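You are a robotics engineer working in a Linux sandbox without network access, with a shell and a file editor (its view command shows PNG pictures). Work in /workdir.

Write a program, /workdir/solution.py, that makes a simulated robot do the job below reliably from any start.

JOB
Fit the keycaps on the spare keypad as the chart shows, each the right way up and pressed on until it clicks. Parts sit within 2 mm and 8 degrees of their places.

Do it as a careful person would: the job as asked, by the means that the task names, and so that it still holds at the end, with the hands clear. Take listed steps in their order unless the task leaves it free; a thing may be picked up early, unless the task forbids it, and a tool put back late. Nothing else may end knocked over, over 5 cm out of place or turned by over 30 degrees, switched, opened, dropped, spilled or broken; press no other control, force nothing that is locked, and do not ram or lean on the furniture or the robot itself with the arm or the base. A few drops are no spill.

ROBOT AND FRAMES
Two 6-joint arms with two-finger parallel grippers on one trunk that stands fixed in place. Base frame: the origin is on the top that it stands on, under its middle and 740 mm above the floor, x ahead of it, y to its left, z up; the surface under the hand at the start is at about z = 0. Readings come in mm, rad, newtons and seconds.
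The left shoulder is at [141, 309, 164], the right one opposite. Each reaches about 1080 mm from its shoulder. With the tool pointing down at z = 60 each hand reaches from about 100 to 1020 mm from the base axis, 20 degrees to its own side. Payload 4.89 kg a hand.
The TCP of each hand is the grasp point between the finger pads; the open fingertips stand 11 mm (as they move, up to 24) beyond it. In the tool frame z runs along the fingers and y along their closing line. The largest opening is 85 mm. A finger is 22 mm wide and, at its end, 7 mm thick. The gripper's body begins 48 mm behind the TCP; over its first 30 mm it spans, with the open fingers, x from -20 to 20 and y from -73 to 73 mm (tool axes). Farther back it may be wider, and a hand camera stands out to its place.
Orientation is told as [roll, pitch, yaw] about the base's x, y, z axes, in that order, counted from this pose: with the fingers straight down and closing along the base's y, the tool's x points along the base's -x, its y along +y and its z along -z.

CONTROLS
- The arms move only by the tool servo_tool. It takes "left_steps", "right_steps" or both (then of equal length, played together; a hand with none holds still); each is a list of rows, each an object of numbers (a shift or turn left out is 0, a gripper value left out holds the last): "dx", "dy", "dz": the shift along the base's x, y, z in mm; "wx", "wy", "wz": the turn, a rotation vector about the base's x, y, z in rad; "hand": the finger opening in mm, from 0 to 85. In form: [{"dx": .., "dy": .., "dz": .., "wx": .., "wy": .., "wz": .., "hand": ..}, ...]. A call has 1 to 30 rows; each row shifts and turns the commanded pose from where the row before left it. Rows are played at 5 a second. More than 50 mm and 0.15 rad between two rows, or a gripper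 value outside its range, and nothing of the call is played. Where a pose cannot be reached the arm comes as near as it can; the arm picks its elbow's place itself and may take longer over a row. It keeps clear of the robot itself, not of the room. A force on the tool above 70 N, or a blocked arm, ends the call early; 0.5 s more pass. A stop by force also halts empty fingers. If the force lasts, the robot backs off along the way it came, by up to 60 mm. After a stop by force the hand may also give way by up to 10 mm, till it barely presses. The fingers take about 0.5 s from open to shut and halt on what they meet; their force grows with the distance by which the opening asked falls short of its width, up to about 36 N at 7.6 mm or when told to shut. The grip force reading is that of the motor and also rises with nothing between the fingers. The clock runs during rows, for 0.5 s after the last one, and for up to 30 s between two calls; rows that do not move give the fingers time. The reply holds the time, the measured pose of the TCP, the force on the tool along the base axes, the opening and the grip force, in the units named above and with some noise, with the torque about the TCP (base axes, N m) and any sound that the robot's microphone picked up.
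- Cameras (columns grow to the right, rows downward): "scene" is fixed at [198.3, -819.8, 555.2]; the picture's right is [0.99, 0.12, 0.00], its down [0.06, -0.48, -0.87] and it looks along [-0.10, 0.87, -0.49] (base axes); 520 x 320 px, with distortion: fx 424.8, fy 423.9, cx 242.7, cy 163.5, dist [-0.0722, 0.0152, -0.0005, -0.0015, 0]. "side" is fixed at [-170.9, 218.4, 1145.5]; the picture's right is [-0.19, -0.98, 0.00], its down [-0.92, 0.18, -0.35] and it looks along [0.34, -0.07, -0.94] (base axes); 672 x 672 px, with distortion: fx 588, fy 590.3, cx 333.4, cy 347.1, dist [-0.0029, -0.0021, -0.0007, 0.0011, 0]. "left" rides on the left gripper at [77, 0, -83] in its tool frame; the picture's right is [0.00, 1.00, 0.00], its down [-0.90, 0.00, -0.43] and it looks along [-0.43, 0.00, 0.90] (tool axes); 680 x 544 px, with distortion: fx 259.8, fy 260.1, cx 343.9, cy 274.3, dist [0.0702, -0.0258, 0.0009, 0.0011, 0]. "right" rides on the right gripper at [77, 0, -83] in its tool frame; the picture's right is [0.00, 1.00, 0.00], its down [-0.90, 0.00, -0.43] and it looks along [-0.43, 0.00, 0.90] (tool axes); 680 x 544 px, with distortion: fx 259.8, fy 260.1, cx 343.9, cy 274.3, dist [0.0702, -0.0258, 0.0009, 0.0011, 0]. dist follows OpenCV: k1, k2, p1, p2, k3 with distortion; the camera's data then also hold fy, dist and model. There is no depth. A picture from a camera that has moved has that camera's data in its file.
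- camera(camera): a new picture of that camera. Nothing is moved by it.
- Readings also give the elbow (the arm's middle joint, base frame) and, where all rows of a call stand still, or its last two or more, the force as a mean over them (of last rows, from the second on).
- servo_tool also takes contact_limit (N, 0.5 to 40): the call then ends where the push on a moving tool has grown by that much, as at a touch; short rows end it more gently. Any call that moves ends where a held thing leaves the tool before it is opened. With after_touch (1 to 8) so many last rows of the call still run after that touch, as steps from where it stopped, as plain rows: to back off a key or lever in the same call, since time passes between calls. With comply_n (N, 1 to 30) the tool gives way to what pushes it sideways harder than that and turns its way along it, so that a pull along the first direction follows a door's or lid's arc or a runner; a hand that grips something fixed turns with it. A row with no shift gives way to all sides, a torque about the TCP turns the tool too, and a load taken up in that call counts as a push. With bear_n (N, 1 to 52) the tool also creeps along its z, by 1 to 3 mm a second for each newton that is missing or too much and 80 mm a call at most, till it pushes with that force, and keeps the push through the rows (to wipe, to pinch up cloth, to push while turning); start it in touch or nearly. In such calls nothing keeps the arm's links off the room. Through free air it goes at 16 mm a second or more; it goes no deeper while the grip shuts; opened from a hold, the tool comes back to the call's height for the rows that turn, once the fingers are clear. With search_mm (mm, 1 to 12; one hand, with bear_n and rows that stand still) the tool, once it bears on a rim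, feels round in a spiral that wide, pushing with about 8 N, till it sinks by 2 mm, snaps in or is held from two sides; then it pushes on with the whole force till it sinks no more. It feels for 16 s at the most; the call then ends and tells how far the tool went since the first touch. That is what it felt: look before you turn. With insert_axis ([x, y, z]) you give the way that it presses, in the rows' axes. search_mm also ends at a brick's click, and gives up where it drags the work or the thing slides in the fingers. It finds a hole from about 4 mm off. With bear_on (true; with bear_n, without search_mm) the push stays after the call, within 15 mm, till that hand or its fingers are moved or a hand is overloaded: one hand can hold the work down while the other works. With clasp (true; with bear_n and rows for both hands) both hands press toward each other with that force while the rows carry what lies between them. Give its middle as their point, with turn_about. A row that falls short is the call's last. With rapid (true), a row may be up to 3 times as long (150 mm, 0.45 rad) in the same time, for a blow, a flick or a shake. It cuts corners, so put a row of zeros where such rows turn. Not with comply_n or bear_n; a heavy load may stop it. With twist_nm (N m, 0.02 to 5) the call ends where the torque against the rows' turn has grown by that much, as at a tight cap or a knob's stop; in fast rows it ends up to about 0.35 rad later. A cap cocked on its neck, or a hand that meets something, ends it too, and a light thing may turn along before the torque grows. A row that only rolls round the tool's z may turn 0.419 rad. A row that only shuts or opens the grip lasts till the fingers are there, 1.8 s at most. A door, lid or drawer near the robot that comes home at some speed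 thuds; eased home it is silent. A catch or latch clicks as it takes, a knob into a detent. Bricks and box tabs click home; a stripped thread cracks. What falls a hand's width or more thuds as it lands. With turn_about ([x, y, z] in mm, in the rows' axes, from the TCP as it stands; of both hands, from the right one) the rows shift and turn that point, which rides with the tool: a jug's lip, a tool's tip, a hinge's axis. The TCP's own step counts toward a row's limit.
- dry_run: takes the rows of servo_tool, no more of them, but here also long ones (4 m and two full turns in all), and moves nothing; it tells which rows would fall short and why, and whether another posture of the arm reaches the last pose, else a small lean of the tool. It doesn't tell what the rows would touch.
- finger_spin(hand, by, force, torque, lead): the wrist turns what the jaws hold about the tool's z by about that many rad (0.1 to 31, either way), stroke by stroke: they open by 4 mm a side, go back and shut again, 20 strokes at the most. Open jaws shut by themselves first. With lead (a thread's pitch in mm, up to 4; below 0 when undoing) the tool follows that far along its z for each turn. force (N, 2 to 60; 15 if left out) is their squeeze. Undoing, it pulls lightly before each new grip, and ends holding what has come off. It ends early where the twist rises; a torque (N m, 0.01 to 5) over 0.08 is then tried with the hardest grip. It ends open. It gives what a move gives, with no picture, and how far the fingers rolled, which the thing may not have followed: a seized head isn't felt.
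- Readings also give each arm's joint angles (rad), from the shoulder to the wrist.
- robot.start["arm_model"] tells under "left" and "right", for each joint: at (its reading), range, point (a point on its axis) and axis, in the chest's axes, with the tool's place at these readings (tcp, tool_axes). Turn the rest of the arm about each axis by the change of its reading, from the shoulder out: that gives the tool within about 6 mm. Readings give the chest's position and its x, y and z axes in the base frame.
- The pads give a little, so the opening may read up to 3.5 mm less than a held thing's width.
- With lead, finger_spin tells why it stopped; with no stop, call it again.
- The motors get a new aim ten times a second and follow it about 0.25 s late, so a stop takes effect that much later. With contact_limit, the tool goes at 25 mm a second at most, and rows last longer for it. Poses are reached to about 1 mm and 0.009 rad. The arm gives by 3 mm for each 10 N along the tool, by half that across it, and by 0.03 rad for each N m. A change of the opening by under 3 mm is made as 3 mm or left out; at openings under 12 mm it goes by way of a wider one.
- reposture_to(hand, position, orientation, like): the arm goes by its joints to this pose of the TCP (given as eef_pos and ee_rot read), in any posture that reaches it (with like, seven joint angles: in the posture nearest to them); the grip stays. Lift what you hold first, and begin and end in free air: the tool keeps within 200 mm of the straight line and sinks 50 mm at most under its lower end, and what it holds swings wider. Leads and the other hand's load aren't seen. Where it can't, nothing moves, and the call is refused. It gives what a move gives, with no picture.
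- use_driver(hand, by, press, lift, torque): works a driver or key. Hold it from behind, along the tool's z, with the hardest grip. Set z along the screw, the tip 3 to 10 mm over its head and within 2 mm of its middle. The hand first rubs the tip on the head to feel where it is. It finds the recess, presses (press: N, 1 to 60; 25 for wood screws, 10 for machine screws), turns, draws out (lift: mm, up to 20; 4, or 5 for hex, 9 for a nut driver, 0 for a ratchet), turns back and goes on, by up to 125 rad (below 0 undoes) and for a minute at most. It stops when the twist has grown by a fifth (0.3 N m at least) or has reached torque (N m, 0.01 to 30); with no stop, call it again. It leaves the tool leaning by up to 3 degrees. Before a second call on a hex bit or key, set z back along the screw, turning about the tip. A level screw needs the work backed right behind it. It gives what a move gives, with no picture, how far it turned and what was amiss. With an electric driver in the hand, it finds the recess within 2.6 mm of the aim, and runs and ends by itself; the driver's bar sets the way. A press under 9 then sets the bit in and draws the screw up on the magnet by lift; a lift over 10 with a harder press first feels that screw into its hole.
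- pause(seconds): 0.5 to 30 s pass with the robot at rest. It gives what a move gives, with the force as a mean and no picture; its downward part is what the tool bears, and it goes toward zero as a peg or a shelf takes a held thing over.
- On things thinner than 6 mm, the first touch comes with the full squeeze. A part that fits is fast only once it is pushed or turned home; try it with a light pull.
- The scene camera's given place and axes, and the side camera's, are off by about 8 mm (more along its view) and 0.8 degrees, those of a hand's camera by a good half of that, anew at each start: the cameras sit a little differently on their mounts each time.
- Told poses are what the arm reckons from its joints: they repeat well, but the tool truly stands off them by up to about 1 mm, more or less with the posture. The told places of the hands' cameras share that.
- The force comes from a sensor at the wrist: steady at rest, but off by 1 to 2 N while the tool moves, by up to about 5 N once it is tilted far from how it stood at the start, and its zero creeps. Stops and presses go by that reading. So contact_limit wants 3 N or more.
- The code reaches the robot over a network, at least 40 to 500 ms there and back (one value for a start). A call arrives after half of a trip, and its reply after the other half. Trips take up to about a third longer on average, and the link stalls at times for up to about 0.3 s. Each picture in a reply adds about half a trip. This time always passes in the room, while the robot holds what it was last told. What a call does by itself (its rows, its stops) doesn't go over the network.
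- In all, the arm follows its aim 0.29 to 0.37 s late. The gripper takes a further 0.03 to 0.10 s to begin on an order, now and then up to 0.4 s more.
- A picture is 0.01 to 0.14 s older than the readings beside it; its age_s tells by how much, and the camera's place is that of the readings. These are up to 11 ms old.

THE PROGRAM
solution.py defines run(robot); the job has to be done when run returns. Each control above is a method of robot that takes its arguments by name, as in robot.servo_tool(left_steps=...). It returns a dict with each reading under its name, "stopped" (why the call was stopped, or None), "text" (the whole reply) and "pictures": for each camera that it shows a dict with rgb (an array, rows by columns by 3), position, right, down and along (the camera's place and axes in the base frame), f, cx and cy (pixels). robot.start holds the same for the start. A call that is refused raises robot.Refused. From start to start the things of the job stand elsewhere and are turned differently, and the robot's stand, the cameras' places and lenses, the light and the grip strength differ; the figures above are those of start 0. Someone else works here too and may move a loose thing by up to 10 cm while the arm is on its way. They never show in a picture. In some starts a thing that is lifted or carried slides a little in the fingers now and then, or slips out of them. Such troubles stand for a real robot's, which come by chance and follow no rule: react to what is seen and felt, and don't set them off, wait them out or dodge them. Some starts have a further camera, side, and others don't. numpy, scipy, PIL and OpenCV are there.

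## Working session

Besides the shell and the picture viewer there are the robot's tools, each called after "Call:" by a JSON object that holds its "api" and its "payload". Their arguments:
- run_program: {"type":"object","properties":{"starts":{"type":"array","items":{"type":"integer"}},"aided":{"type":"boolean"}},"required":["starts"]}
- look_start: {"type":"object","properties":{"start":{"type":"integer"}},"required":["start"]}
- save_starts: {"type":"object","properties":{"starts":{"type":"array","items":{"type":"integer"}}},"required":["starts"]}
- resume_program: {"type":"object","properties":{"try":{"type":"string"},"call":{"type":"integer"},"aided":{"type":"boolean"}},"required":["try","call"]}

Start 0 reads:
clock: 0.0
left_eef_pos: [478.8, 559.9, 285.0]
left_ee_rot: [0.0, 0.0, 0.0]
left_contact_force: [0.0, 0.0, 0.0]
left_torque: [0.0, 0.0, 0.0]
left_width: 85.1
left_grip_force: 0.1
left_joint angles: [-0.63, -0.159, 0.0, 1.874, 1.717, 1.571, -0.63]
left_elbow: [9.9, 375.0, 583.9]
right_eef_pos: [473.7, 23.0, 296.3]
right_ee_rot: [0.0, 0.002, 0.002]
right_contact_force: [0.0, 0.0, 0.0]
right_torque: [0.0, 0.0, 0.0]
right_width: 85.1
right_grip_force: 0.2
right_joint angles: [0.597, 0.241, 0.0, 1.428, 1.667, 1.571, 0.595]
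right_elbow: [140.0, -357.0, 577.0]
chest position: [-0.0, 0.0, 163.9]
chest axes: [[1.0, 0.0, 0.0], [0.0, 1.0, 0.0], [0.0, 0.0, 1.0]]
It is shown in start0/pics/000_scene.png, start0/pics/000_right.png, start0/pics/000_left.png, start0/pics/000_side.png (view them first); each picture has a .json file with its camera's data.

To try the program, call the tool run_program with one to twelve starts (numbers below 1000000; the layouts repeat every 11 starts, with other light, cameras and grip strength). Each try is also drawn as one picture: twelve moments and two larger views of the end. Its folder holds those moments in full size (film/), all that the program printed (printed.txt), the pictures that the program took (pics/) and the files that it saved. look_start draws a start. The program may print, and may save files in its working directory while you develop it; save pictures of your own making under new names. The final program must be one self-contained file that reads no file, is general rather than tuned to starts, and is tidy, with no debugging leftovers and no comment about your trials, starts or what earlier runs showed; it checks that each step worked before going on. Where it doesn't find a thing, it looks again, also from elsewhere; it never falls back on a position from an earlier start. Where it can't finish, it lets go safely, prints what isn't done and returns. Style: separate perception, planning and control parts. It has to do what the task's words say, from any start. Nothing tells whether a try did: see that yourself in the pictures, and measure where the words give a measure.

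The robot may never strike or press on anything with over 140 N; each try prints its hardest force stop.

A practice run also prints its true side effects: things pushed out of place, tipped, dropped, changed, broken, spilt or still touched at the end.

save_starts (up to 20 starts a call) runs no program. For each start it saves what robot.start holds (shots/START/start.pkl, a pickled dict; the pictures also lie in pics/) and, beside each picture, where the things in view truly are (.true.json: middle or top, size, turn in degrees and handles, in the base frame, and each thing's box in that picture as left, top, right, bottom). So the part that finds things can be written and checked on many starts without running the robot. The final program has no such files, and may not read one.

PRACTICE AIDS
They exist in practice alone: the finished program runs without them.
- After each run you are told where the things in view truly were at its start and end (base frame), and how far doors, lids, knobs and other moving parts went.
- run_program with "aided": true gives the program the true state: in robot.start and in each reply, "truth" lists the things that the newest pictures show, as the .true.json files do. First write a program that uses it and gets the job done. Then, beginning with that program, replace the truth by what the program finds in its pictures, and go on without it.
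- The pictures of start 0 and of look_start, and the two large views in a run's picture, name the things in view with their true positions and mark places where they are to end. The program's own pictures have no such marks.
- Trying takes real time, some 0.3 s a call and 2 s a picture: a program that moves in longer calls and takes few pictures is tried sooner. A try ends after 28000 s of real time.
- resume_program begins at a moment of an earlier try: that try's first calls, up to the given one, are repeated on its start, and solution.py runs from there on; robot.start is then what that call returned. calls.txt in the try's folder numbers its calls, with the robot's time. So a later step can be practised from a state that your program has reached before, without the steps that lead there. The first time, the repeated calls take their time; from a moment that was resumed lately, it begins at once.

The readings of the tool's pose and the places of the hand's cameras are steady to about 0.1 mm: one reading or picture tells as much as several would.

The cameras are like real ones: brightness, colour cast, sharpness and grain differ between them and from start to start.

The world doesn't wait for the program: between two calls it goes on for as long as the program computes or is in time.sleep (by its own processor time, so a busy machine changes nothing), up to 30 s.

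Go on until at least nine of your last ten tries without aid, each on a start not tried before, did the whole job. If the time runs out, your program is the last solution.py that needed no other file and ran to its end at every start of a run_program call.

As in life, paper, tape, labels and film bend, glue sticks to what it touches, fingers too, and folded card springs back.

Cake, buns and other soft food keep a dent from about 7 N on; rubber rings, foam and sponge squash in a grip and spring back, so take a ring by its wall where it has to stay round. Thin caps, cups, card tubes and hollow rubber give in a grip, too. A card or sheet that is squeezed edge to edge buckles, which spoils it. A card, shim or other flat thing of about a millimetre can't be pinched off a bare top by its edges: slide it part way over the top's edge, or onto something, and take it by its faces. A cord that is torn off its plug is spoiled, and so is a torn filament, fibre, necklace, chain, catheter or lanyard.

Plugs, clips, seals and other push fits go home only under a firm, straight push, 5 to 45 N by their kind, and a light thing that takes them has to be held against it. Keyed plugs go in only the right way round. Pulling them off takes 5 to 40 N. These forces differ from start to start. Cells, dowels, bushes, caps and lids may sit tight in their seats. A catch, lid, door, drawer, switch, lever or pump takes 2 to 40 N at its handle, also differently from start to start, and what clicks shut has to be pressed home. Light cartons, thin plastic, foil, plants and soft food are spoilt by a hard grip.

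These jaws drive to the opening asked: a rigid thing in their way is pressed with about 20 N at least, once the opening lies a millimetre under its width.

```bash
cd /workdir; ls -laR . | head -50; cat start0/pics/*.json; nproc; python3 -V
```

```text
.:
total 16
drwxr-xr-x  4 agent agent 4096 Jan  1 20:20 .
drwxr-xr-x 22 root  root  4096 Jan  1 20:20 ..
drwxr-xr-x  2 agent agent 4096 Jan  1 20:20 pics
drwxr-xr-x  3 agent agent 4096 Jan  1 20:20 start0

./pics:
total 8
drwxr-xr-x 2 agent agent 4096 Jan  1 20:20 .
drwxr-xr-x 4 agent agent 4096 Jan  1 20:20 ..

./start0:
total 12
drwxr-xr-x 3 agent agent 4096 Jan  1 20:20 .
drwxr-xr-x 4 agent agent 4096 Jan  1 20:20 ..
drwxr-xr-x 2 agent agent 4096 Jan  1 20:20 pics

./start0/pics:
total 1808
drwxr-xr-x 2 agent agent   4096 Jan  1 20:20 .
drwxr-xr-x 3 agent agent   4096 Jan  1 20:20 ..
-rw-r--r-- 1 agent agent    269 Jan  1  1970 000_left.json
-rw-r--r-- 1 agent agent 479678 Jan  1  1970 000_left.png
-rw-r--r-- 1 agent agent    266 Jan  1  1970 000_right.json
-rw-r--r-- 1 agent agent 507879 Jan  1  1970 000_right.png
-rw-r--r-- 1 agent agent    275 Jan  1  1970 000_scene.json
-rw-r--r-- 1 agent agent 243794 Jan  1  1970 000_scene.png
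-rw-r--r-- 1 agent agent    278 Jan  1  1970 000_side.json
-rw-r--r-- 1 agent agent 586239 Jan  1  1970 000_side.png
{"position": [402.7, 559.6, 367.5], "right": [0.001, 1.0, 0.0011], "down": [0.9023, -0.0014, 0.4312], "along": [0.4312, 0.0006, -0.9023], "f": 259.8, "cx": 343.9, "cy": 274.3, "fy": 260.1, "dist": [0.0702, -0.0258, 0.0009, 0.0011, 0], "model": "radial", "age_s": 0.079}{"position": [396.1, 23.3, 380.1], "right": [0.0003, 1.0, 0.0006], "down": [0.903, -0.0006, 0.4296], "along": [0.4296, 0.0003, -0.903], "f": 259.8, "cx": 343.9, "cy": 274.3, "fy": 260.1, "dist": [0.0702, -0.0258, 0.0009, 0.0011, 0], "model": "radial", "age_s": 0.08}{"position": [198.3, -819.8, 555.2], "right": [0.9933, 0.1155, 0.0], "down": [0.0562, -0.4833, -0.8737], "along": [-0.1009, 0.8678, -0.4865], "f": 424.8, "cx": 242.7, "cy": 163.5, "fy": 423.9, "dist": [-0.0722, 0.0152, -0.0005, -0.0015, 0], "model": "radial", "age_s": 0.074}{"position": [-170.9, 218.4, 1145.5], "right": [-0.1882, -0.9821, 0.0], "down": [-0.9205, 0.1763, -0.3486], "along": [0.3424, -0.0656, -0.9373], "f": 588.0, "cx": 333.4, "cy": 347.1, "fy": 590.3, "dist": [-0.0029, -0.0021, -0.0007, 0.0011, 0], "model": "radial", "age_s": 0.098}2
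Python 3.13.15
```

View /workdir/start0/pics/000_scene.png

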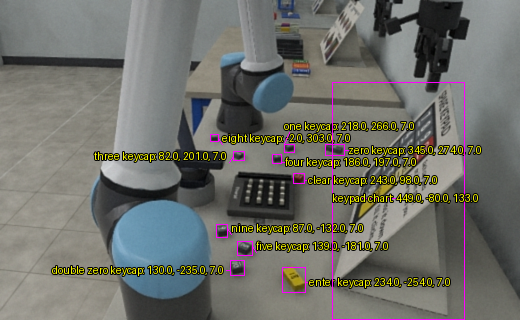

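View /workdir/start0/pics/000_right.png

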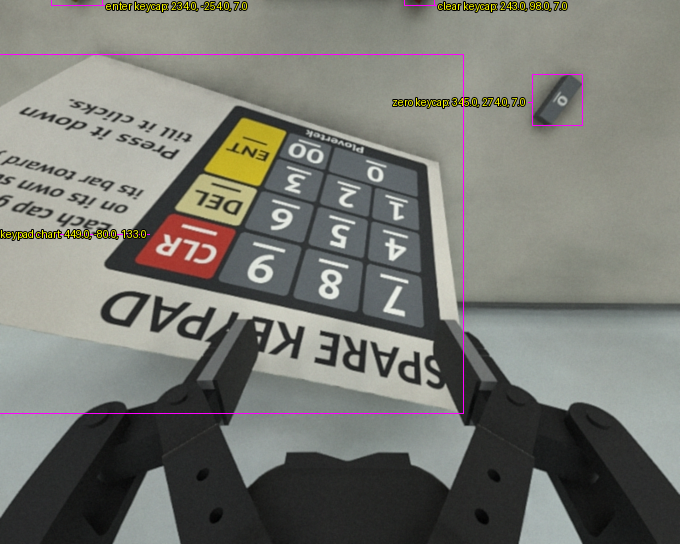

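View /workdir/start0/pics/000_left.png

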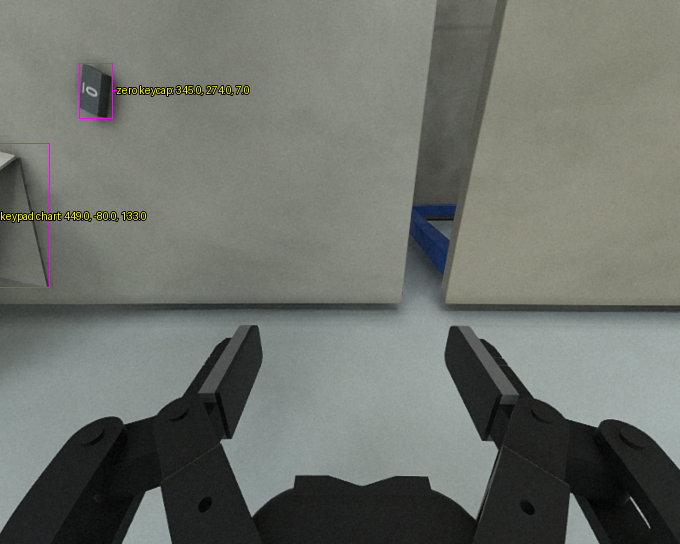

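View /workdir/start0/pics/000_side.png

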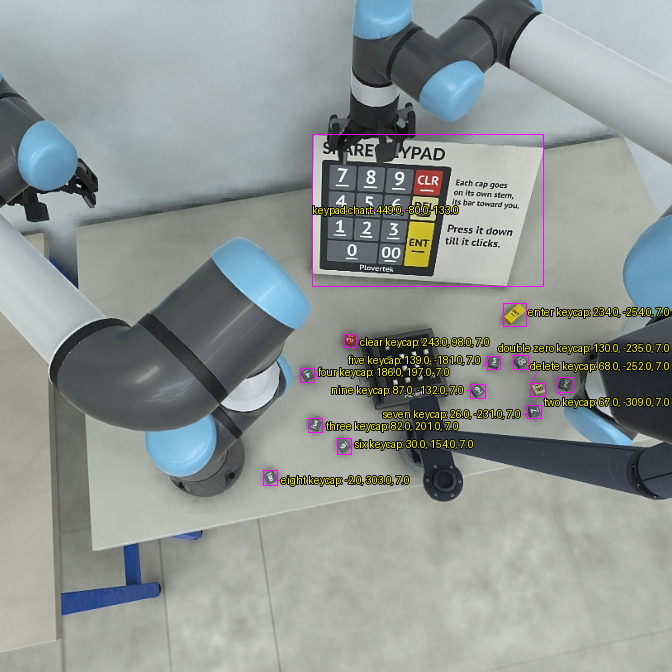

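Call:
{"api": "save_starts", "payload": {"starts": [0,1,2,3,4,5,6,7,8,9,10,11,12,13,14,15,16,17,18,19]}}

```text
shots/0: start.pkl, pics/000_scene.true.json, pics/000_right.true.json, pics/000_left.true.json, pics/000_side.true.json
shots/1: start.pkl, pics/000_scene.true.json, pics/000_right.true.json, pics/000_left.true.json, pics/000_side.true.json
shots/2: start.pkl, pics/000_scene.true.json, pics/000_right.true.json, pics/000_left.true.json, pics/000_side.true.json
shots/3: start.pkl, pics/000_scene.true.json, pics/000_right.true.json, pics/000_left.true.json, pics/000_side.true.json
shots/4: start.pkl, pics/000_scene.true.json, pics/000_right.true.json, pics/000_left.true.json, pics/000_side.true.json
shots/5: start.pkl, pics/000_scene.true.json, pics/000_right.true.json, pics/000_left.true.json, pics/000_side.true.json
shots/6: start.pkl, pics/000_scene.true.json, pics/000_right.true.json, pics/000_left.true.json, pics/000_side.true.json
shots/7: start.pkl, pics/000_scene.true.json, pics/000_right.true.json, pics/000_left.true.json, pics/000_side.true.json
shots/8: start.pkl, pics/000_scene.true.json, pics/000_right.true.json, pics/000_left.true.json, pics/000_side.true.json
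shots/9: start.pkl, pics/000_scene.true.json, pics/000_right.true.json, pics/000_left.true.json, pics/000_side.true.json
shots/10: start.pkl, pics/000_scene.true.json, pics/000_right.true.json, pics/000_left.true.json, pics/000_side.true.json
shots/11: start.pkl, pics/000_scene.true.json, pics/000_right.true.json, pics/000_left.true.json, pics/000_side.true.json
shots/12: start.pkl, pics/000_scene.true.json, pics/000_right.true.json, pics/000_left.true.json, pics/000_side.true.json
shots/13: start.pkl, pics/000_scene.true.json, pics/000_right.true.json, pics/000_left.true.json, pics/000_side.true.json
shots/14: start.pkl, pics/000_scene.true.json, pics/000_right.true.json, pics/000_left.true.json, pics/000_side.true.json
shots/15: start.pkl, pics/000_scene.true.json, pics/000_right.true.json, pics/000_left.true.json, pics/000_side.true.json
shots/16: start.pkl, pics/000_scene.true.json, pics/000_right.true.json, pics/000_left.true.json, pics/000_side.true.json
shots/17: start.pkl, pics/000_scene.true.json, pics/000_right.true.json, pics/000_left.true.json, pics/000_side.true.json
shots/18: start.pkl, pics/000_scene.true.json, pics/000_right.true.json, pics/000_left.true.json, pics/000_side.true.json
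shots/19: start.pkl, pics/000_scene.true.json, pics/000_right.true.json, pics/000_left.true.json, pics/000_side.true.json
```

Call:
{"api": "look_start", "payload": {"start": 1}}

```text
clock: 0.0
left_eef_pos: [444.2, 424.7, 296.5]
left_ee_rot: [0.0, 0.0, 0.0]
left_contact_force: [0.0, 0.0, 0.0]
left_torque: [0.0, 0.0, 0.0]
left_width: 85.1
left_grip_force: 0.0
left_joint angles: [-0.368, -0.312, 0.0, 1.96, 1.648, 1.571, -0.368]
left_elbow: [-60.0, 366.1, 568.1]
right_eef_pos: [472.9, 40.5, 309.4]
right_ee_rot: [0.0, 0.0, 0.002]
right_contact_force: [0.0, 0.0, 0.0]
right_torque: [0.0, 0.0, 0.0]
right_width: 85.1
right_grip_force: 0.1
right_joint angles: [0.621, 0.267, 0.0, 1.361, 1.628, 1.571, 0.621]
right_elbow: [147.0, -348.9, 573.9]
chest position: [-0.0, -0.0, 164.2]
chest axes: [[1.0, 0.0, 0.0], [0.0, 1.0, 0.0], [0.0, 0.0, 1.0]]
pictures: runs/002_start1/pics/000_scene.png, runs/002_start1/pics/000_right.png, runs/002_start1/pics/000_left.png, runs/002_start1/pics/000_side.png
```

```bash
cd /workdir; cat shots/0/pics/000_side.true.json; echo; python3 -c "
import pickle
d=pickle.load(open('shots/0/start.pkl','rb'))
for k,v in d.items():
    if k=='pictures':
        for c,p in v.items(): print(c,{a:(b if a!='rgb' else b.shape) for a,b in p.items()})
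    else: print(k,v)
"; pip list 2>/dev/null; fc-list | head
```

```text
{"time_s": 0.0, "things": [{"name": "seven keycap", "centre": [26.0, -231.0, 7.0], "size": [20.0, 20.0, 14.0], "yaw": -1.0, "tilt": 0, "foot_top_z": [0.0, 14.0], "box": [527, 405, 541, 418]}, {"name": "eight keycap", "centre": [-2.0, 303.0, 7.0], "size": [20.0, 20.0, 14.0], "yaw": 102.0, "tilt": 0, "foot_top_z": [0.0, 14.0], "box": [263, 470, 277, 485]}, {"name": "nine keycap", "centre": [87.0, -132.0, 7.0], "size": [20.0, 20.0, 14.0], "yaw": -67.0, "tilt": 0, "foot_top_z": [0.0, 14.0], "box": [470, 384, 485, 398]}, {"name": "four keycap", "centre": [186.0, 197.0, 7.0], "size": [20.0, 20.0, 14.0], "yaw": 109.0, "tilt": 0, "foot_top_z": [0.0, 14.0], "box": [300, 368, 314, 382]}, {"name": "five keycap", "centre": [139.0, -181.0, 7.0], "size": [20.0, 20.0, 14.0], "yaw": -116.0, "tilt": 0, "foot_top_z": [0.0, 14.0], "box": [487, 356, 500, 369]}, {"name": "six keycap", "centre": [30.0, 154.0, 7.0], "size": [20.0, 20.0, 14.0], "yaw": 24.0, "tilt": 0, "foot_top_z": [0.0, 14.0], "box": [337, 438, 351, 454]}, {"name": "one keycap", "centre": [218.0, 266.0, 7.0], "size": [20.0, 20.0, 14.0], "yaw": 125.0, "tilt": 0, "foot_top_z": [0.0, 14.0]}, {"name": "two keycap", "centre": [67.0, -309.0, 7.0], "size": [20.0, 20.0, 14.0], "yaw": 55.0, "tilt": 0, "foot_top_z": [0.0, 14.0], "box": [557, 377, 572, 392]}, {"name": "three keycap", "centre": [82.0, 201.0, 7.0], "size": [20.0, 20.0, 14.0], "yaw": -124.0, "tilt": 0, "foot_top_z": [0.0, 14.0], "box": [308, 418, 322, 432]}, {"name": "clear keycap", "centre": [243.0, 98.0, 7.0], "size": [20.0, 20.0, 14.0], "yaw": 63.0, "tilt": 0, "foot_top_z": [0.0, 14.0], "box": [344, 334, 356, 347]}, {"name": "delete keycap", "centre": [68.0, -252.0, 7.0], "size": [20.0, 20.0, 14.0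], "yaw": 99.0, "tilt": 0, "foot_top_z": [0.0, 14.0], "box": [530, 383, 545, 396]}, {"name": "double zero keycap", "centre": [130.0, -235.0, 7.0], "size": [20.0, 20.0, 14.0], "yaw": 112.0, "tilt": 0, "foot_top_z": [0.0, 14.0], "box": [513, 355, 528, 369]}, {"name": "zero keycap", "centre": [345.0, 274.0, 7.0], "size": [45.0, 20.0, 14.0], "yaw": -27.0, "tilt": 0, "foot_top_z": [0.0, 14.0]}, {"name": "enter keycap", "centre": [234.0, -254.0, 7.0], "size": [20.0, 45.0, 14.0], "yaw": -150.0, "tilt": 0, "foot_top_z": [0.0, 14.0], "box": [503, 303, 526, 326]}, {"name": "keypad chart", "centre": [449.0, -80.0, 133.0], "size": [420.0, 193.0, 265.0], "yaw": -105.0, "tilt": 0, "foot_top_z": [0.0, 265.0], "box": [312, 134, 543, 286]}]}
stopped None
text clock: 0.0
left_eef_pos: [478.8, 559.9, 285.0]
left_ee_rot: [0.0, 0.0, 0.0]
left_contact_force: [0.0, 0.0, 0.0]
left_torque: [0.0, 0.0, 0.0]
left_width: 85.1
left_grip_force: 0.1
left_joint angles: [-0.63, -0.159, 0.0, 1.874, 1.717, 1.571, -0.63]
left_elbow: [9.9, 375.0, 583.9]
right_eef_pos: [473.7, 23.0, 296.3]
right_ee_rot: [0.0, 0.002, 0.002]
right_contact_force: [0.0, 0.0, 0.0]
right_torque: [0.0, 0.0, 0.0]
right_width: 85.1
right_grip_force: 0.2
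right_joint angles: [0.597, 0.241, 0.0, 1.428, 1.667, 1.571, 0.595]
right_elbow: [140.0, -357.0, 577.0]
chest position: [-0.0, 0.0, 163.9]
chest axes: [[1.0, 0.0, 0.0], [0.0, 1.0, 0.0], [0.0, 0.0, 1.0]]
clock 0.0
left_eef_pos [478.8, 559.9, 285.0]
left_ee_rot [0.0, 0.0, 0.0]
left_contact_force [0.0, 0.0, 0.0]
left_torque [0.0, 0.0, 0.0]
left_width 85.1
left_grip_force 0.1
left_joint angles [-0.63, -0.159, 0.0, 1.874, 1.717, 1.571, -0.63]
left_elbow [9.9, 375.0, 583.9]
right_eef_pos [473.7, 23.0, 296.3]
right_ee_rot [0.0, 0.002, 0.002]
right_contact_force [0.0, 0.0, 0.0]
right_torque [0.0, 0.0, 0.0]
right_width 85.1
right_grip_force 0.2
right_joint angles [0.597, 0.241, 0.0, 1.428, 1.667, 1.571, 0.595]
right_elbow [140.0, -357.0, 577.0]
chest position [-0.0, 0.0, 163.9]
chest axes [[1.0, 0.0, 0.0], [0.0, 1.0, 0.0], [0.0, 0.0, 1.0]]
scene {'position': array([ 198.3, -819.8,  555.2]), 'right': array([0.9933, 0.1155, 0.    ]), 'down': array([ 0.0562, -0.4833, -0.8737]), 'along': array([-0.1009,  0.8678, -0.4865]), 'f': 424.8, 'cx': 242.7, 'cy': 163.5, 'fy': 423.9, 'dist': array([-0.0722,  0.0152, -0.0005, -0.0015,  0.    ]), 'model': 'radial', 'age_s': 0.074, 'rgb': (320, 520, 3)}
right {'position': array([396.1,  23.3, 380.1]), 'right': array([3.e-04, 1.e+00, 6.e-04]), 'down': array([ 9.030e-01, -6.000e-04,  4.296e-01]), 'along': array([ 4.296e-01,  3.000e-04, -9.030e-01]), 'f': 259.8, 'cx': 343.9, 'cy': 274.3, 'fy': 260.1, 'dist': array([ 0.0702, -0.0258,  0.0009,  0.0011,  0.    ]), 'model': 'radial', 'age_s': 0.08, 'rgb': (544, 680, 3)}
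left {'position': array([402.7, 559.6, 367.5]), 'right': array([0.001 , 1.    , 0.0011]), 'down': array([ 0.9023, -0.0014,  0.4312]), 'along': array([ 4.312e-01,  6.000e-04, -9.023e-01]), 'f': 259.8, 'cx': 343.9, 'cy': 274.3, 'fy': 260.1, 'dist': array([ 0.0702, -0.0258,  0.0009,  0.0011,  0.    ]), 'model': 'radial', 'age_s': 0.079, 'rgb': (544, 680, 3)}
side {'position': array([-170.9,  218.4, 1145.5]), 'right': array([-0.1882, -0.9821,  0.    ]), 'down': array([-0.9205,  0.1763, -0.3486]), 'along': array([ 0.3424, -0.0656, -0.9373]), 'f': 588.0, 'cx': 333.4, 'cy': 347.1, 'fy': 590.3, 'dist': array([-0.0029, -0.0021, -0.0007,  0.0011,  0.    ]), 'model': 'radial', 'age_s': 0.098, 'rgb': (672, 672, 3)}
arm_model {'left': {'at': [-0.63059, -0.15848, 0.0, 1.87483, 1.71653, 1.57062, -0.63076], 'range': [[-2.96706, 2.96706], [-1.65806, 1.95477], [0.0, 0.0], [0.03491, 2.86234], [-1.15192, 4.76475], [-2.96706, 2.96706], [-3.05433, 3.05433]], 'point': [[60.0, 420.0, 0.0], [141.4, 308.5, 0.0], [141.4, 308.5, 0.0], [9.9, 374.8, 419.7], [323.2, 603.5, 362.9], [398.1, 500.9, 362.9], [478.9, 559.9, 262.9]], 'axis': [[0.0, 0.0, -1.0], [-0.5896, 0.8077, 0.0], [0.0, 0.0, 0.0], [-0.5896, 0.8077, 0.0], [0.5896, -0.8077, 0.0], [0.8077, 0.5896, 0.0003], [-0.0003, 0.0, 1.0]], 'slides': [False, False, False, False, False, False, False], 'tcp': [478.9, 559.9, 120.8], 'tool_axes': [[-1.0, 0.0001, -0.0003], [0.0001, 1.0, 0.0], [0.0003, 0.0, -1.0]]}, 'right': {'at': [0.59638, 0.24086, 0.0, 1.42768, 1.66696, 1.57027, 0.59551], 'range': [[-2.96706, 2.96706], [-1.65806, 1.95477], [0.0, 0.0], [0.03491, 2.86234], [-1.15192, 4.76475], [-2.96706, 2.96706], [-3.05433, 3.05433]], 'point': [[60.0, -420.0, 0.0], [-17.5, -305.8, 0.0], [-17.5, -305.8, 0.0], [139.9, -357.3, 412.8], [462.7, -138.1, 374.5], [391.4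, -33.1, 374.5], [474.0, 23.0, 274.3]], 'axis': [[0.0, 0.0, 1.0], [-0.5617, 0.8274, 0.0], [0.0, 0.0, 0.0], [-0.5617, 0.8274, 0.0], [0.5617, -0.8274, 0.0], [-0.8274, -0.5617, 0.0016], [-0.0016, -0.0005, -1.0]], 'slides': [False, False, False, False, False, False, False], 'tcp': [473.8, 23.0, 132.3], 'tool_axes': [[-1.0, -0.0009, 0.0016], [-0.0009, 1.0, -0.0005], [-0.0016, -0.0005, -1.0]]}}bash: fc-list: command not found
```

```bash
cd /workdir; mkdir -p tmp; python3 -c "
import cv2,numpy as np
ims=[cv2.imread(f'shots/{i}/pics/000_side.png') for i in range(12)]
for k in range(3):
    cv2.imwrite(f'tmp/side{k}.png',np.vstack([np.hstack(ims[4*k:4*k+2]),np.hstack(ims[4*k+2:4*k+4])]))
"
```

```text
(no output)
```

View /workdir/tmp/side0.png

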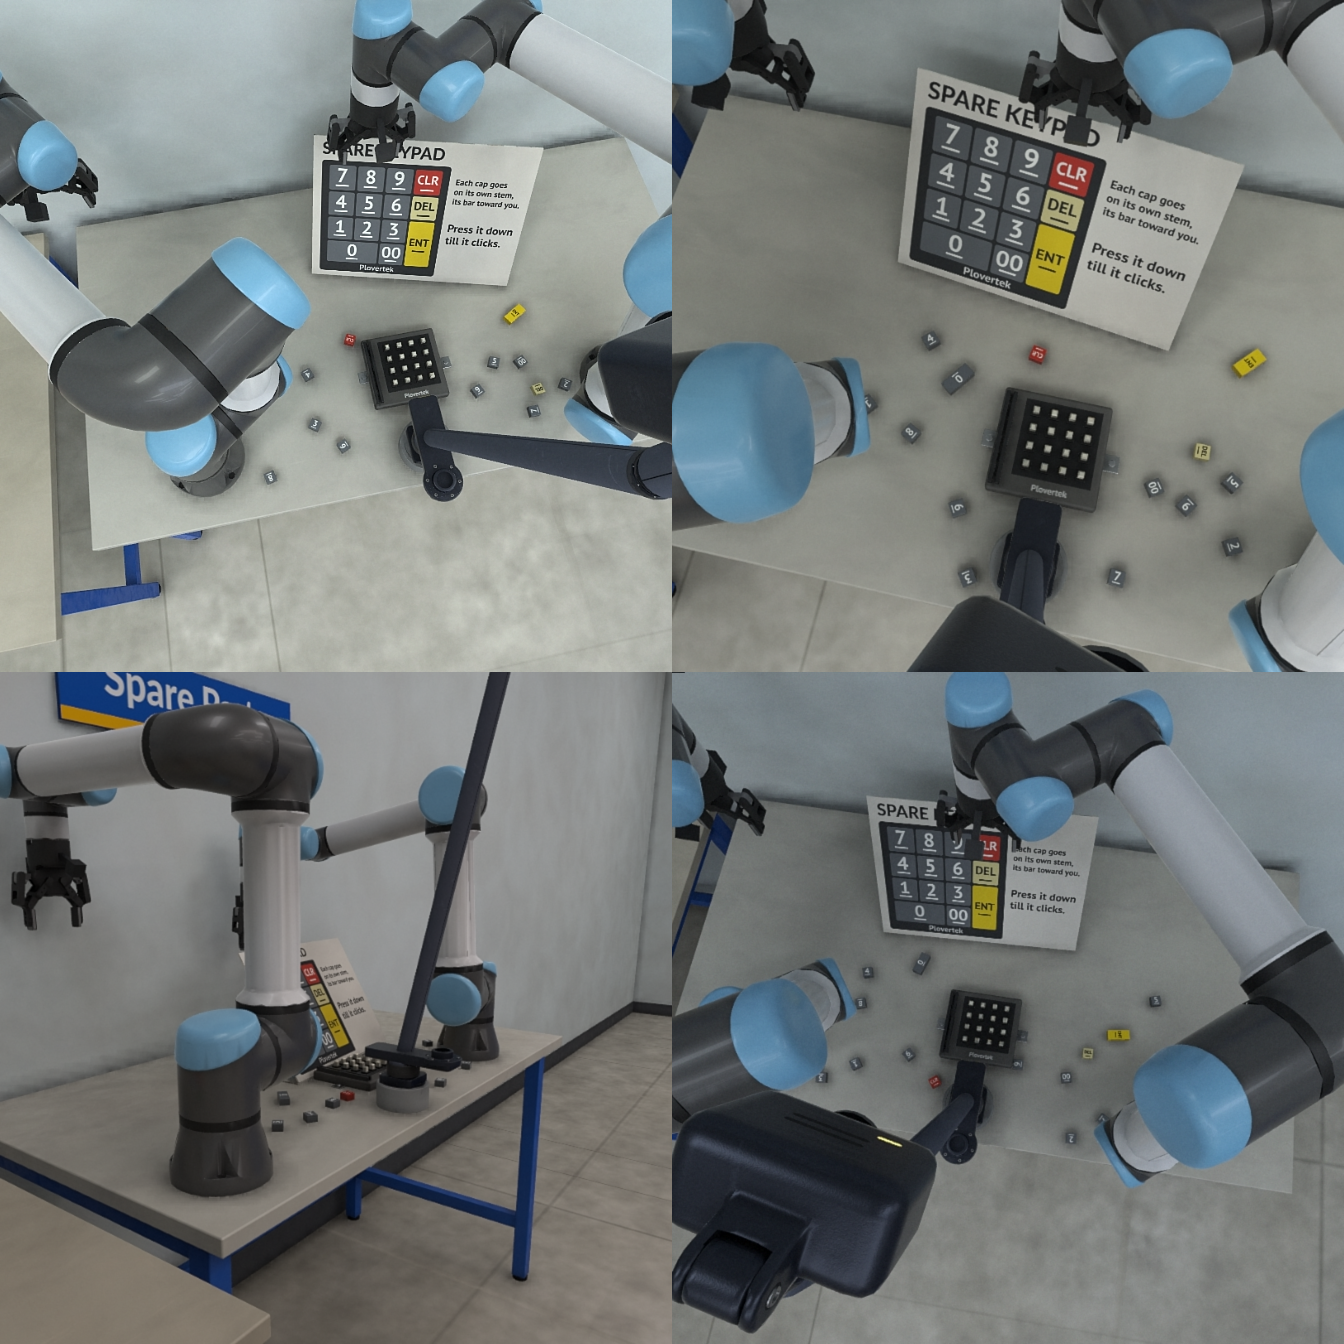

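View /workdir/tmp/side1.png

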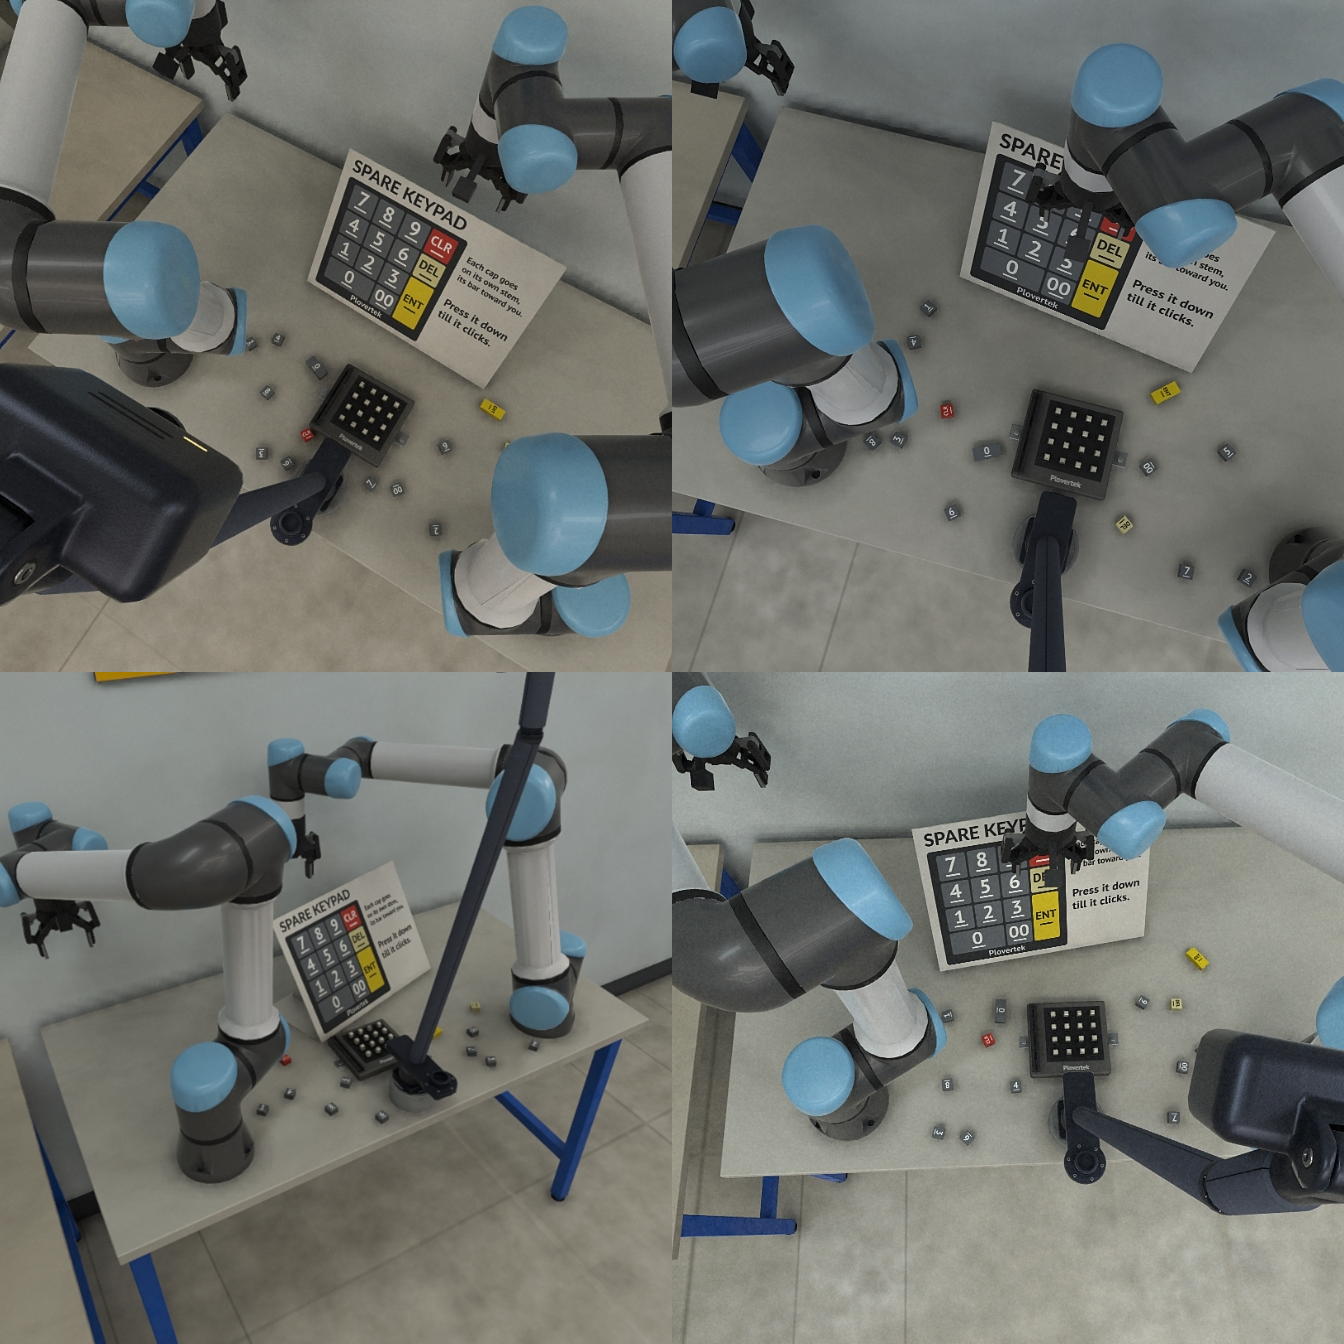

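View /workdir/tmp/side2.png

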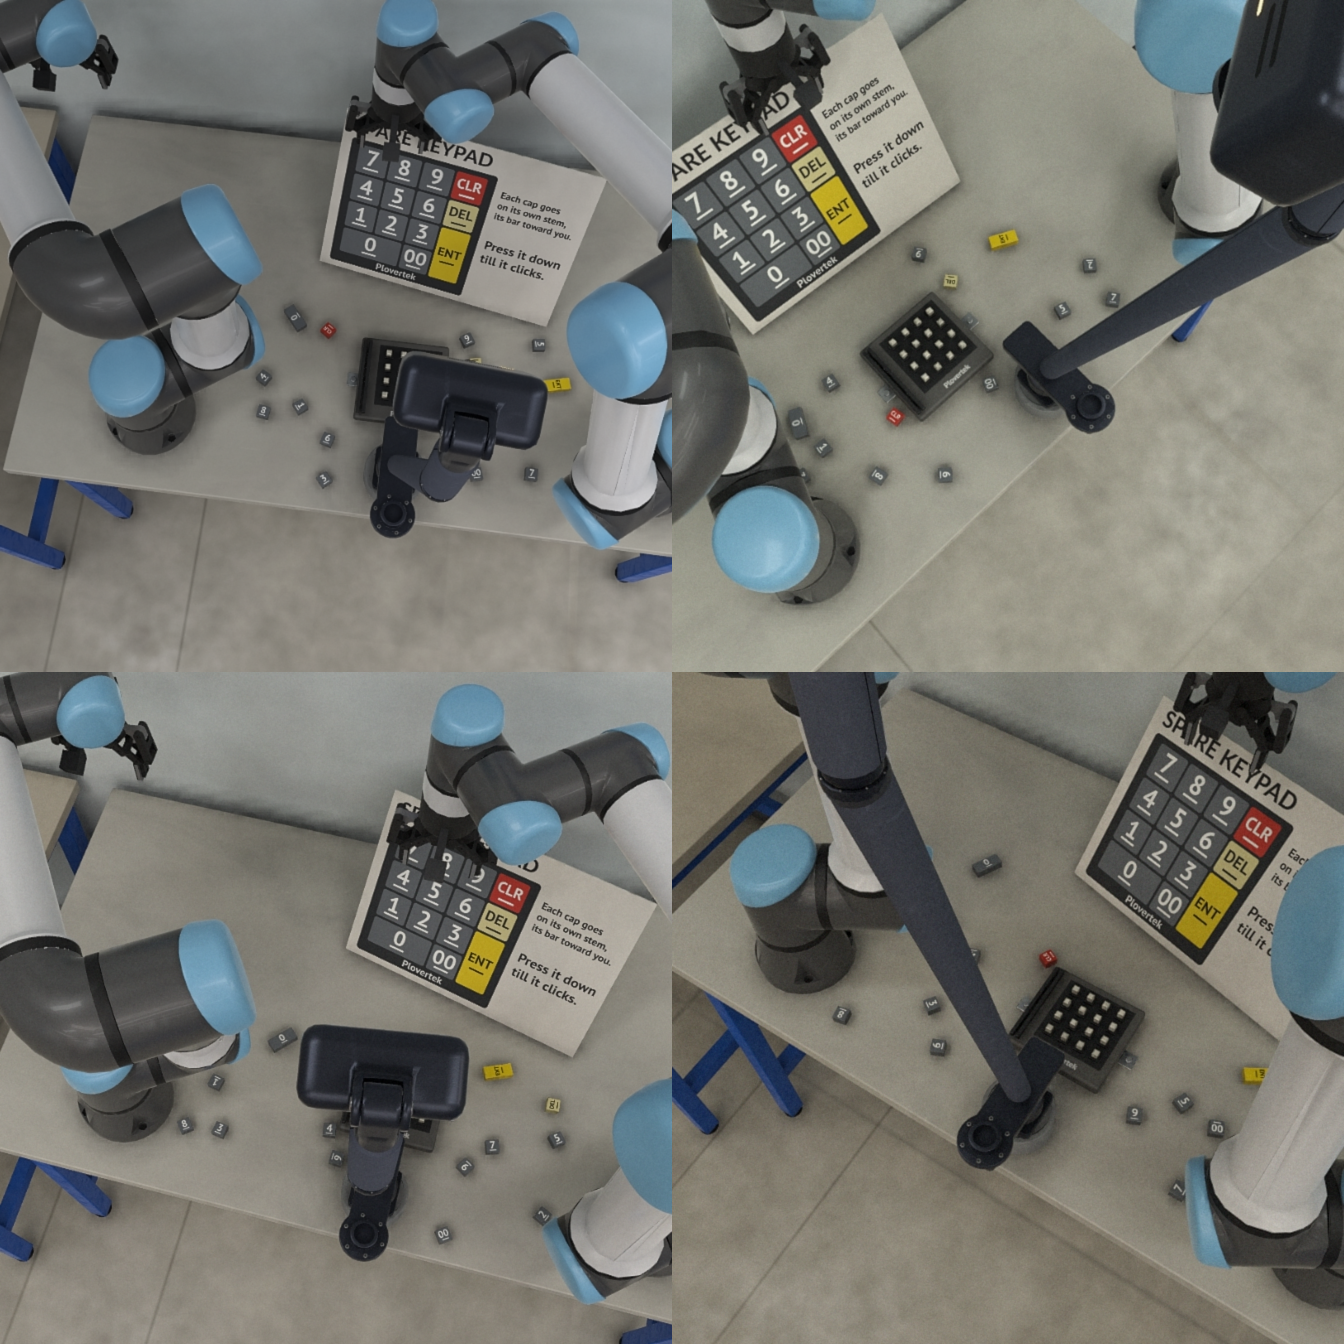

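```bash
cd /workdir; python3 -c "
import json,glob,pickle
import numpy as np
import cv2
img=np.full((1000,1500,3),255,np.uint8)
def P(x,y): return (int(750-y*1.5),int(850-x*1.5))
for s in range(20):
    T={}
    for f in glob.glob(f'shots/{s}/pics/*.true.json'):
        for t in json.load(open(f))['things']: T[t['name']]=t
    d=pickle.load(open(f'shots/{s}/start.pkl','rb'))
    print(s,len(T),d['left_eef_pos'],d['right_eef_pos'],d['chest position'],list(d['pictures']), [ (round(p['f']),p['rgb'].shape[:2]) for p in d['pictures'].values()])
    print('   ',' '.join('%s:%d,%d,%d'%(n.replace(' keycap',''),t['centre'][0],t['centre'][1],t['yaw']) for n,t in T.items()))
    for n,t in T.items():
        cv2.circle(img,P(*t['centre'][:2]),5,(0,0,255) if 'chart' in n else (0,0,0),-1)
for y in (420,-420): cv2.circle(img,P(60,y),int(75*1.5),(255,0,0),2)
cv2.circle(img,P(0,0),int(50*1.5),(255,0,0),2)
cv2.imwrite('tmp/all.png',img)
"; python3 -c "
import scipy,cv2,numpy,PIL
print(scipy.__version__,cv2.__version__,numpy.__version__,PIL.__version__)"; python3 -c "import torch"; python3 -c "import sklearn"; python3 -c "import matplotlib"; which gcc g++ cc; find / -name "*.ttf" -o -name "*.otf" 2>/dev/null | head; free -g
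```

```text
0 15 [478.8, 559.9, 285.0] [473.7, 23.0, 296.3] [-0.0, 0.0, 163.9] ['scene', 'right', 'left', 'side'] [(425, (320, 520)), (260, (544, 680)), (260, (544, 680)), (588, (672, 672))]
    seven:26,-231,-1 eight:-2,303,102 nine:87,-132,-67 four:186,197,109 five:139,-181,-116 six:30,154,24 one:218,266,125 two:67,-309,55 three:82,201,-124 clear:243,98,63 delete:68,-252,99 double zero:130,-235,112 zero:345,274,-27 enter:234,-254,-150 keypad chart:449,-80,-105
1 15 [444.2, 424.7, 296.5] [472.9, 40.5, 309.4] [-0.0, -0.0, 164.2] ['scene', 'right', 'left', 'side'] [(386, (320, 520)), (260, (544, 680)), (260, (544, 680)), (802, (672, 672))]
    seven:12,-116,-94 eight:142,193,-28 nine:124,-192,55 four:281,199,-46 five:167,-249,145 six:56,107,-149 one:170,263,141 two:83,-259,-153 three:-28,74,124 clear:292,44,79 delete:200,-204,179 double zero:138,-147,32 zero:233,148,144 enter:343,-253,46 keypad chart:461,57,-98
2 15 [562.7, 344.7, 337.3] [531.4, -179.6, 256.6] [0.1, 0.2, 164.2] ['scene', 'right', 'left', 'side'] [(409, (320, 520)), (260, (544, 680)), (260, (544, 680)), (669, (672, 672))]
    seven:6,-298,-78 eight:99,90,177 nine:85,-194,-67 four:250,192,-104 five:165,-331,-130 six:70,-110,143 one:88,173,60 two:175,-428,61 three:107,240,-52 clear:101,39,-12 delete:115,-269,-26 double zero:-5,-148,-79 zero:192,124,137 enter:197,-258,28 keypad chart:350,-175,-84
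3 15 [389.1, 467.5, 284.5] [388.0, 16.6, 345.3] [0.0, 0.1, 164.0] ['scene', 'right', 'left', 'side'] [(390, (320, 520)), (260, (544, 680)), (260, (544, 680)), (556, (672, 672))]
    seven:14,-269,150 eight:176,262,110 nine:98,-85,3 four:245,262,-72 five:276,-351,-74 six:84,140,-41 one:48,244,126 two:-32,-210,96 three:10,307,99 clear:37,77,-52 delete:143,-223,-87 double zero:86,-185,-76 zero:283,152,-16 enter:191,-281,-171 keypad chart:449,44,-87
4 15 [440.8, 481.3, 337.8] [474.9, 1.4, 341.2] [-0.1, -0.1, 163.9] ['scene', 'right', 'left', 'side'] [(425, (320, 520)), (260, (544, 680)), (260, (544, 680)), (592, (672, 672))]
    seven:57,-77,-7 eight:102,181,-101 nine:188,-163,-37 four:206,224,-81 five:168,-315,170 six:9,74,64 one:170,266,-114 two:48,-216,124 three:-1,125,122 clear:73,71,-31 delete:248,-267,-68 double zero:73,-123,141 zero:196,126,-110 enter:299,-206,176 keypad chart:434,31,-93
5 14 [521.5, 580.4, 256.7] [382.5, 62.9, 356.8] [0.1, -0.1, 163.9] ['scene', 'right', 'left', 'side'] [(425, (320, 520)), (260, (544, 680)), (260, (544, 680)), (748, (672, 672))]
    seven:16,-220,-88 eight:85,306,147 four:261,288,116 five:212,-248,-36 six:11,152,-51 one:323,281,-29 two:31,-313,-110 three:99,266,-11 clear:164,203,23 delete:61,-113,143 double zero:157,-131,48 zero:116,123,-63 enter:282,-133,-138 keypad chart:454,23,-99
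6 15 [513.0, 542.3, 258.0] [473.1, 37.4, 308.9] [0.0, 0.1, 164.0] ['scene', 'right', 'left', 'side'] [(425, (320, 520)), (260, (544, 680)), (260, (544, 680)), (664, (672, 672))]
    seven:43,-193,-28 eight:44,172,-78 nine:71,-87,-141 four:126,226,44 five:-5,-209,153 six:-26,93,-80 one:112,296,-137 two:-13,-330,31 three:97,106,-49 clear:227,189,100 delete:169,-305,154 double zero:97,-239,94 zero:294,216,-118 enter:137,-153,12 keypad chart:395,-84,-73
7 15 [551.4, 563.9, 291.1] [385.9, 48.0, 258.6] [-0.0, 0.1, 163.9] ['scene', 'right', 'left', 'side'] [(393, (320, 520)), (260, (544, 680)), (260, (544, 680)), (630, (672, 672))]
    seven:3,-183,85 eight:81,234,93 nine:231,-150,145 four:72,106,-87 five:83,-270,179 six:-19,199,44 one:217,232,14 two:127,-254,117 three:-8,252,165 clear:165,155,23 delete:224,-214,177 double zero:98,-212,166 zero:223,129,175 enter:319,-269,-52 keypad chart:438,53,-82
8 15 [492.8, 566.0, 311.4] [469.9, 67.7, 264.8] [-0.0, 0.1, 164.2] ['scene', 'right', 'left', 'side'] [(416, (320, 520)), (260, (544, 680)), (260, (544, 680)), (889, (672, 672))]
    seven:31,-227,-92 eight:81,230,-98 nine:254,-104,-59 four:142,239,-31 five:261,-229,-174 six:47,116,-106 one:98,169,-142 two:133,-194,31 three:-21,113,-49 clear:242,139,54 delete:211,-121,99 double zero:19,-136,-75 zero:258,200,40 enter:191,-263,-166 keypad chart:431,-52,-101
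9 16 [315.6, 788.3, 316.4] [472.8, 41.0, 266.1] [-0.1, -0.0, 164.2] ['scene', 'right', 'left', 'side'] [(425, (320, 520)), (260, (544, 680)), (260, (544, 680)), (770, (672, 672))]
    seven:29,-174,-143 eight:71,277,104 nine:299,-2,35 four:230,238,-99 five:71,-103,-106 six:4,204,140 one:159,310,177 two:96,-189,51 three:148,361,167 clear:121,201,-169 delete:228,-7,41 double zero:61,61,-23 zero:214,314,-24 enter:224,-118,-26 keypad chart:461,63,-93 nickel roll:260,1094,-90
10 15 [435.0, 505.0, 341.3] [387.7, 14.2, 344.9] [0.1, -0.1, 164.2] ['scene', 'right', 'left', 'side'] [(425, (320, 520)), (260, (544, 680)), (260, (544, 680)), (916, (672, 672))]
    seven:120,-162,-74 eight:35,313,-51 nine:79,-127,57 four:84,91,-83 five:156,-258,-54 six:42,69,176 one:116,288,79 two:33,-255,-28 three:42,258,-100 clear:141,122,-1 delete:211,-243,1 double zero:-32,-115,-56 zero:214,203,-43 enter:246,-148,22 keypad chart:447,-83,-104
11 15 [529.9, 542.4, 343.1] [474.6, -11.9, 291.1] [0.2, -0.0, 164.0] ['scene', 'right', 'left', 'side'] [(239, (320, 520)), (260, (544, 680)), (260, (544, 680)), (795, (672, 672))]
    seven:26,-231,-1 eight:-2,303,102 nine:87,-132,-67 four:186,197,109 five:139,-181,-116 six:30,154,24 one:218,266,125 two:67,-309,55 three:82,201,-124 clear:243,98,63 delete:68,-252,99 double zero:130,-235,112 zero:345,274,-27 enter:234,-254,-150 keypad chart:449,-80,-105
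12 15 [491.7, 536.4, 248.0] [388.0, 6.5, 344.1] [-0.1, 0.0, 164.0] ['scene', 'right', 'left', 'side'] [(411, (320, 520)), (260, (544, 680)), (260, (544, 680)), (916, (672, 672))]
    seven:12,-116,-94 eight:142,193,-28 nine:124,-192,55 four:281,199,-46 five:167,-249,145 six:56,107,-149 one:170,263,141 two:83,-259,-153 three:-28,74,124 clear:292,44,79 delete:200,-204,179 double zero:138,-147,32 zero:233,148,144 enter:343,-253,46 keypad chart:461,57,-98
13 15 [444.0, 343.0, 312.3] [554.2, -85.1, 358.0] [0.0, 0.0, 164.0] ['scene', 'right', 'left', 'side'] [(304, (320, 520)), (260, (544, 680)), (260, (544, 680)), (829, (672, 672))]
    seven:7,-298,-78 eight:99,90,177 nine:85,-194,-67 four:250,192,-104 five:165,-331,-130 six:70,-110,143 one:88,173,60 two:175,-428,61 three:106,240,-52 clear:101,39,-12 delete:115,-269,-26 double zero:-5,-148,-79 zero:192,124,137 enter:197,-258,28 keypad chart:350,-175,-84
14 15 [538.7, 581.4, 323.1] [472.0, 49.4, 261.1] [-0.1, 0.1, 164.1] ['scene', 'right', 'left', 'side'] [(410, (320, 520)), (260, (544, 680)), (260, (544, 680)), (916, (672, 672))]
    seven:14,-269,150 eight:176,262,110 nine:98,-85,3 four:245,262,-72 five:276,-351,-74 six:84,140,-41 one:48,244,126 two:-32,-210,96 three:10,307,99 clear:37,77,-52 delete:143,-223,-87 double zero:86,-185,-76 zero:283,152,-16 enter:191,-281,-171 keypad chart:449,44,-87
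15 15 [459.3, 569.2, 349.2] [383.3, 63.4, 317.1] [-0.2, -0.1, 164.2] ['scene', 'right', 'left', 'side'] [(415, (320, 520)), (260, (544, 680)), (260, (544, 680)), (666, (672, 672))]
    seven:57,-77,-7 eight:102,181,-101 nine:188,-162,-37 four:206,224,-81 five:168,-315,170 six:9,74,64 one:170,266,-114 two:48,-216,124 three:-1,125,122 clear:73,71,-31 delete:248,-267,-68 double zero:73,-123,141 zero:196,126,-110 enter:299,-206,176 keypad chart:434,32,-93
16 15 [436.2, 581.4, 293.0] [387.7, 13.1, 249.7] [-0.1, -0.3, 163.9] ['scene', 'right', 'left', 'side'] [(263, (320, 520)), (260, (544, 680)), (260, (544, 680)), (916, (672, 672))]
    seven:16,-220,-88 eight:85,306,147 nine:72,-1,178 four:261,288,116 five:213,-248,-36 six:11,152,-51 one:323,281,-29 two:31,-313,-110 three:99,266,-11 clear:163,203,23 delete:61,-113,143 double zero:157,-131,48 zero:116,123,-63 enter:282,-133,-138 keypad chart:454,24,-99
17 15 [463.1, 659.6, 315.5] [465.2, 94.2, 276.7] [-0.1, 0.0, 163.9] ['scene', 'right', 'left', 'side'] [(420, (320, 520)), (260, (544, 680)), (260, (544, 680)), (464, (672, 672))]
    seven:43,-193,-28 eight:44,172,-78 nine:71,-87,-141 four:126,226,44 five:-5,-209,153 six:-26,93,-80 one:112,296,-137 two:-13,-330,31 three:97,106,-49 clear:227,189,100 delete:169,-305,154 double zero:97,-239,94 zero:294,216,-118 enter:137,-153,12 keypad chart:395,-84,-73
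18 15 [389.3, 467.1, 260.0] [383.1, 64.9, 306.5] [0.0, -0.1, 164.1] ['scene', 'right', 'left', 'side'] [(304, (320, 520)), (260, (544, 680)), (260, (544, 680)), (916, (672, 672))]
    seven:3,-183,85 eight:81,234,93 nine:231,-150,145 four:72,106,-87 five:83,-270,179 six:-19,199,44 one:217,232,14 two:127,-254,117 three:-8,252,165 clear:165,155,23 delete:224,-214,177 double zero:98,-212,166 zero:223,129,175 enter:319,-269,-52 keypad chart:438,53,-82
19 15 [445.2, 623.1, 323.5] [471.0, 56.8, 280.3] [0.0, -0.1, 163.8] ['scene', 'right', 'left', 'side'] [(415, (320, 520)), (260, (544, 680)), (260, (544, 680)), (842, (672, 672))]
    seven:31,-227,-92 eight:81,230,-98 nine:254,-104,-59 four:142,239,-31 five:261,-229,-174 six:47,116,-106 one:98,169,-142 two:133,-194,31 three:-21,113,-49 clear:242,139,54 delete:211,-121,99 double zero:19,-136,-75 zero:258,200,40 enter:191,-263,-166 keypad chart:431,-52,-101
1.16.1 4.12.0 2.3.5 12.3.0
               total        used        free      shared  buff/cache   available
Mem:               3           0           3           0           0           3
Swap:              0           0           0Traceback (most recent call last):
  File "<string>", line 1, in <module>
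    import torch
ModuleNotFoundError: No module named 'torch'
Traceback (most recent call last):
  File "<string>", line 1, in <module>
    import sklearn
ModuleNotFoundError: No module named 'sklearn'
Traceback (most recent call last):
  File "<string>", line 1, in <module>
    import matplotlib
ModuleNotFoundError: No module named 'matplotlib'
which: no gcc in (/usr/local/sbin:/usr/local/bin:/usr/sbin:/usr/bin:/sbin:/bin)
which: no g++ in (/usr/local/sbin:/usr/local/bin:/usr/sbin:/usr/bin:/sbin:/bin)
which: no cc in (/usr/local/sbin:/usr/local/bin:/usr/sbin:/usr/bin:/sbin:/bin)
```

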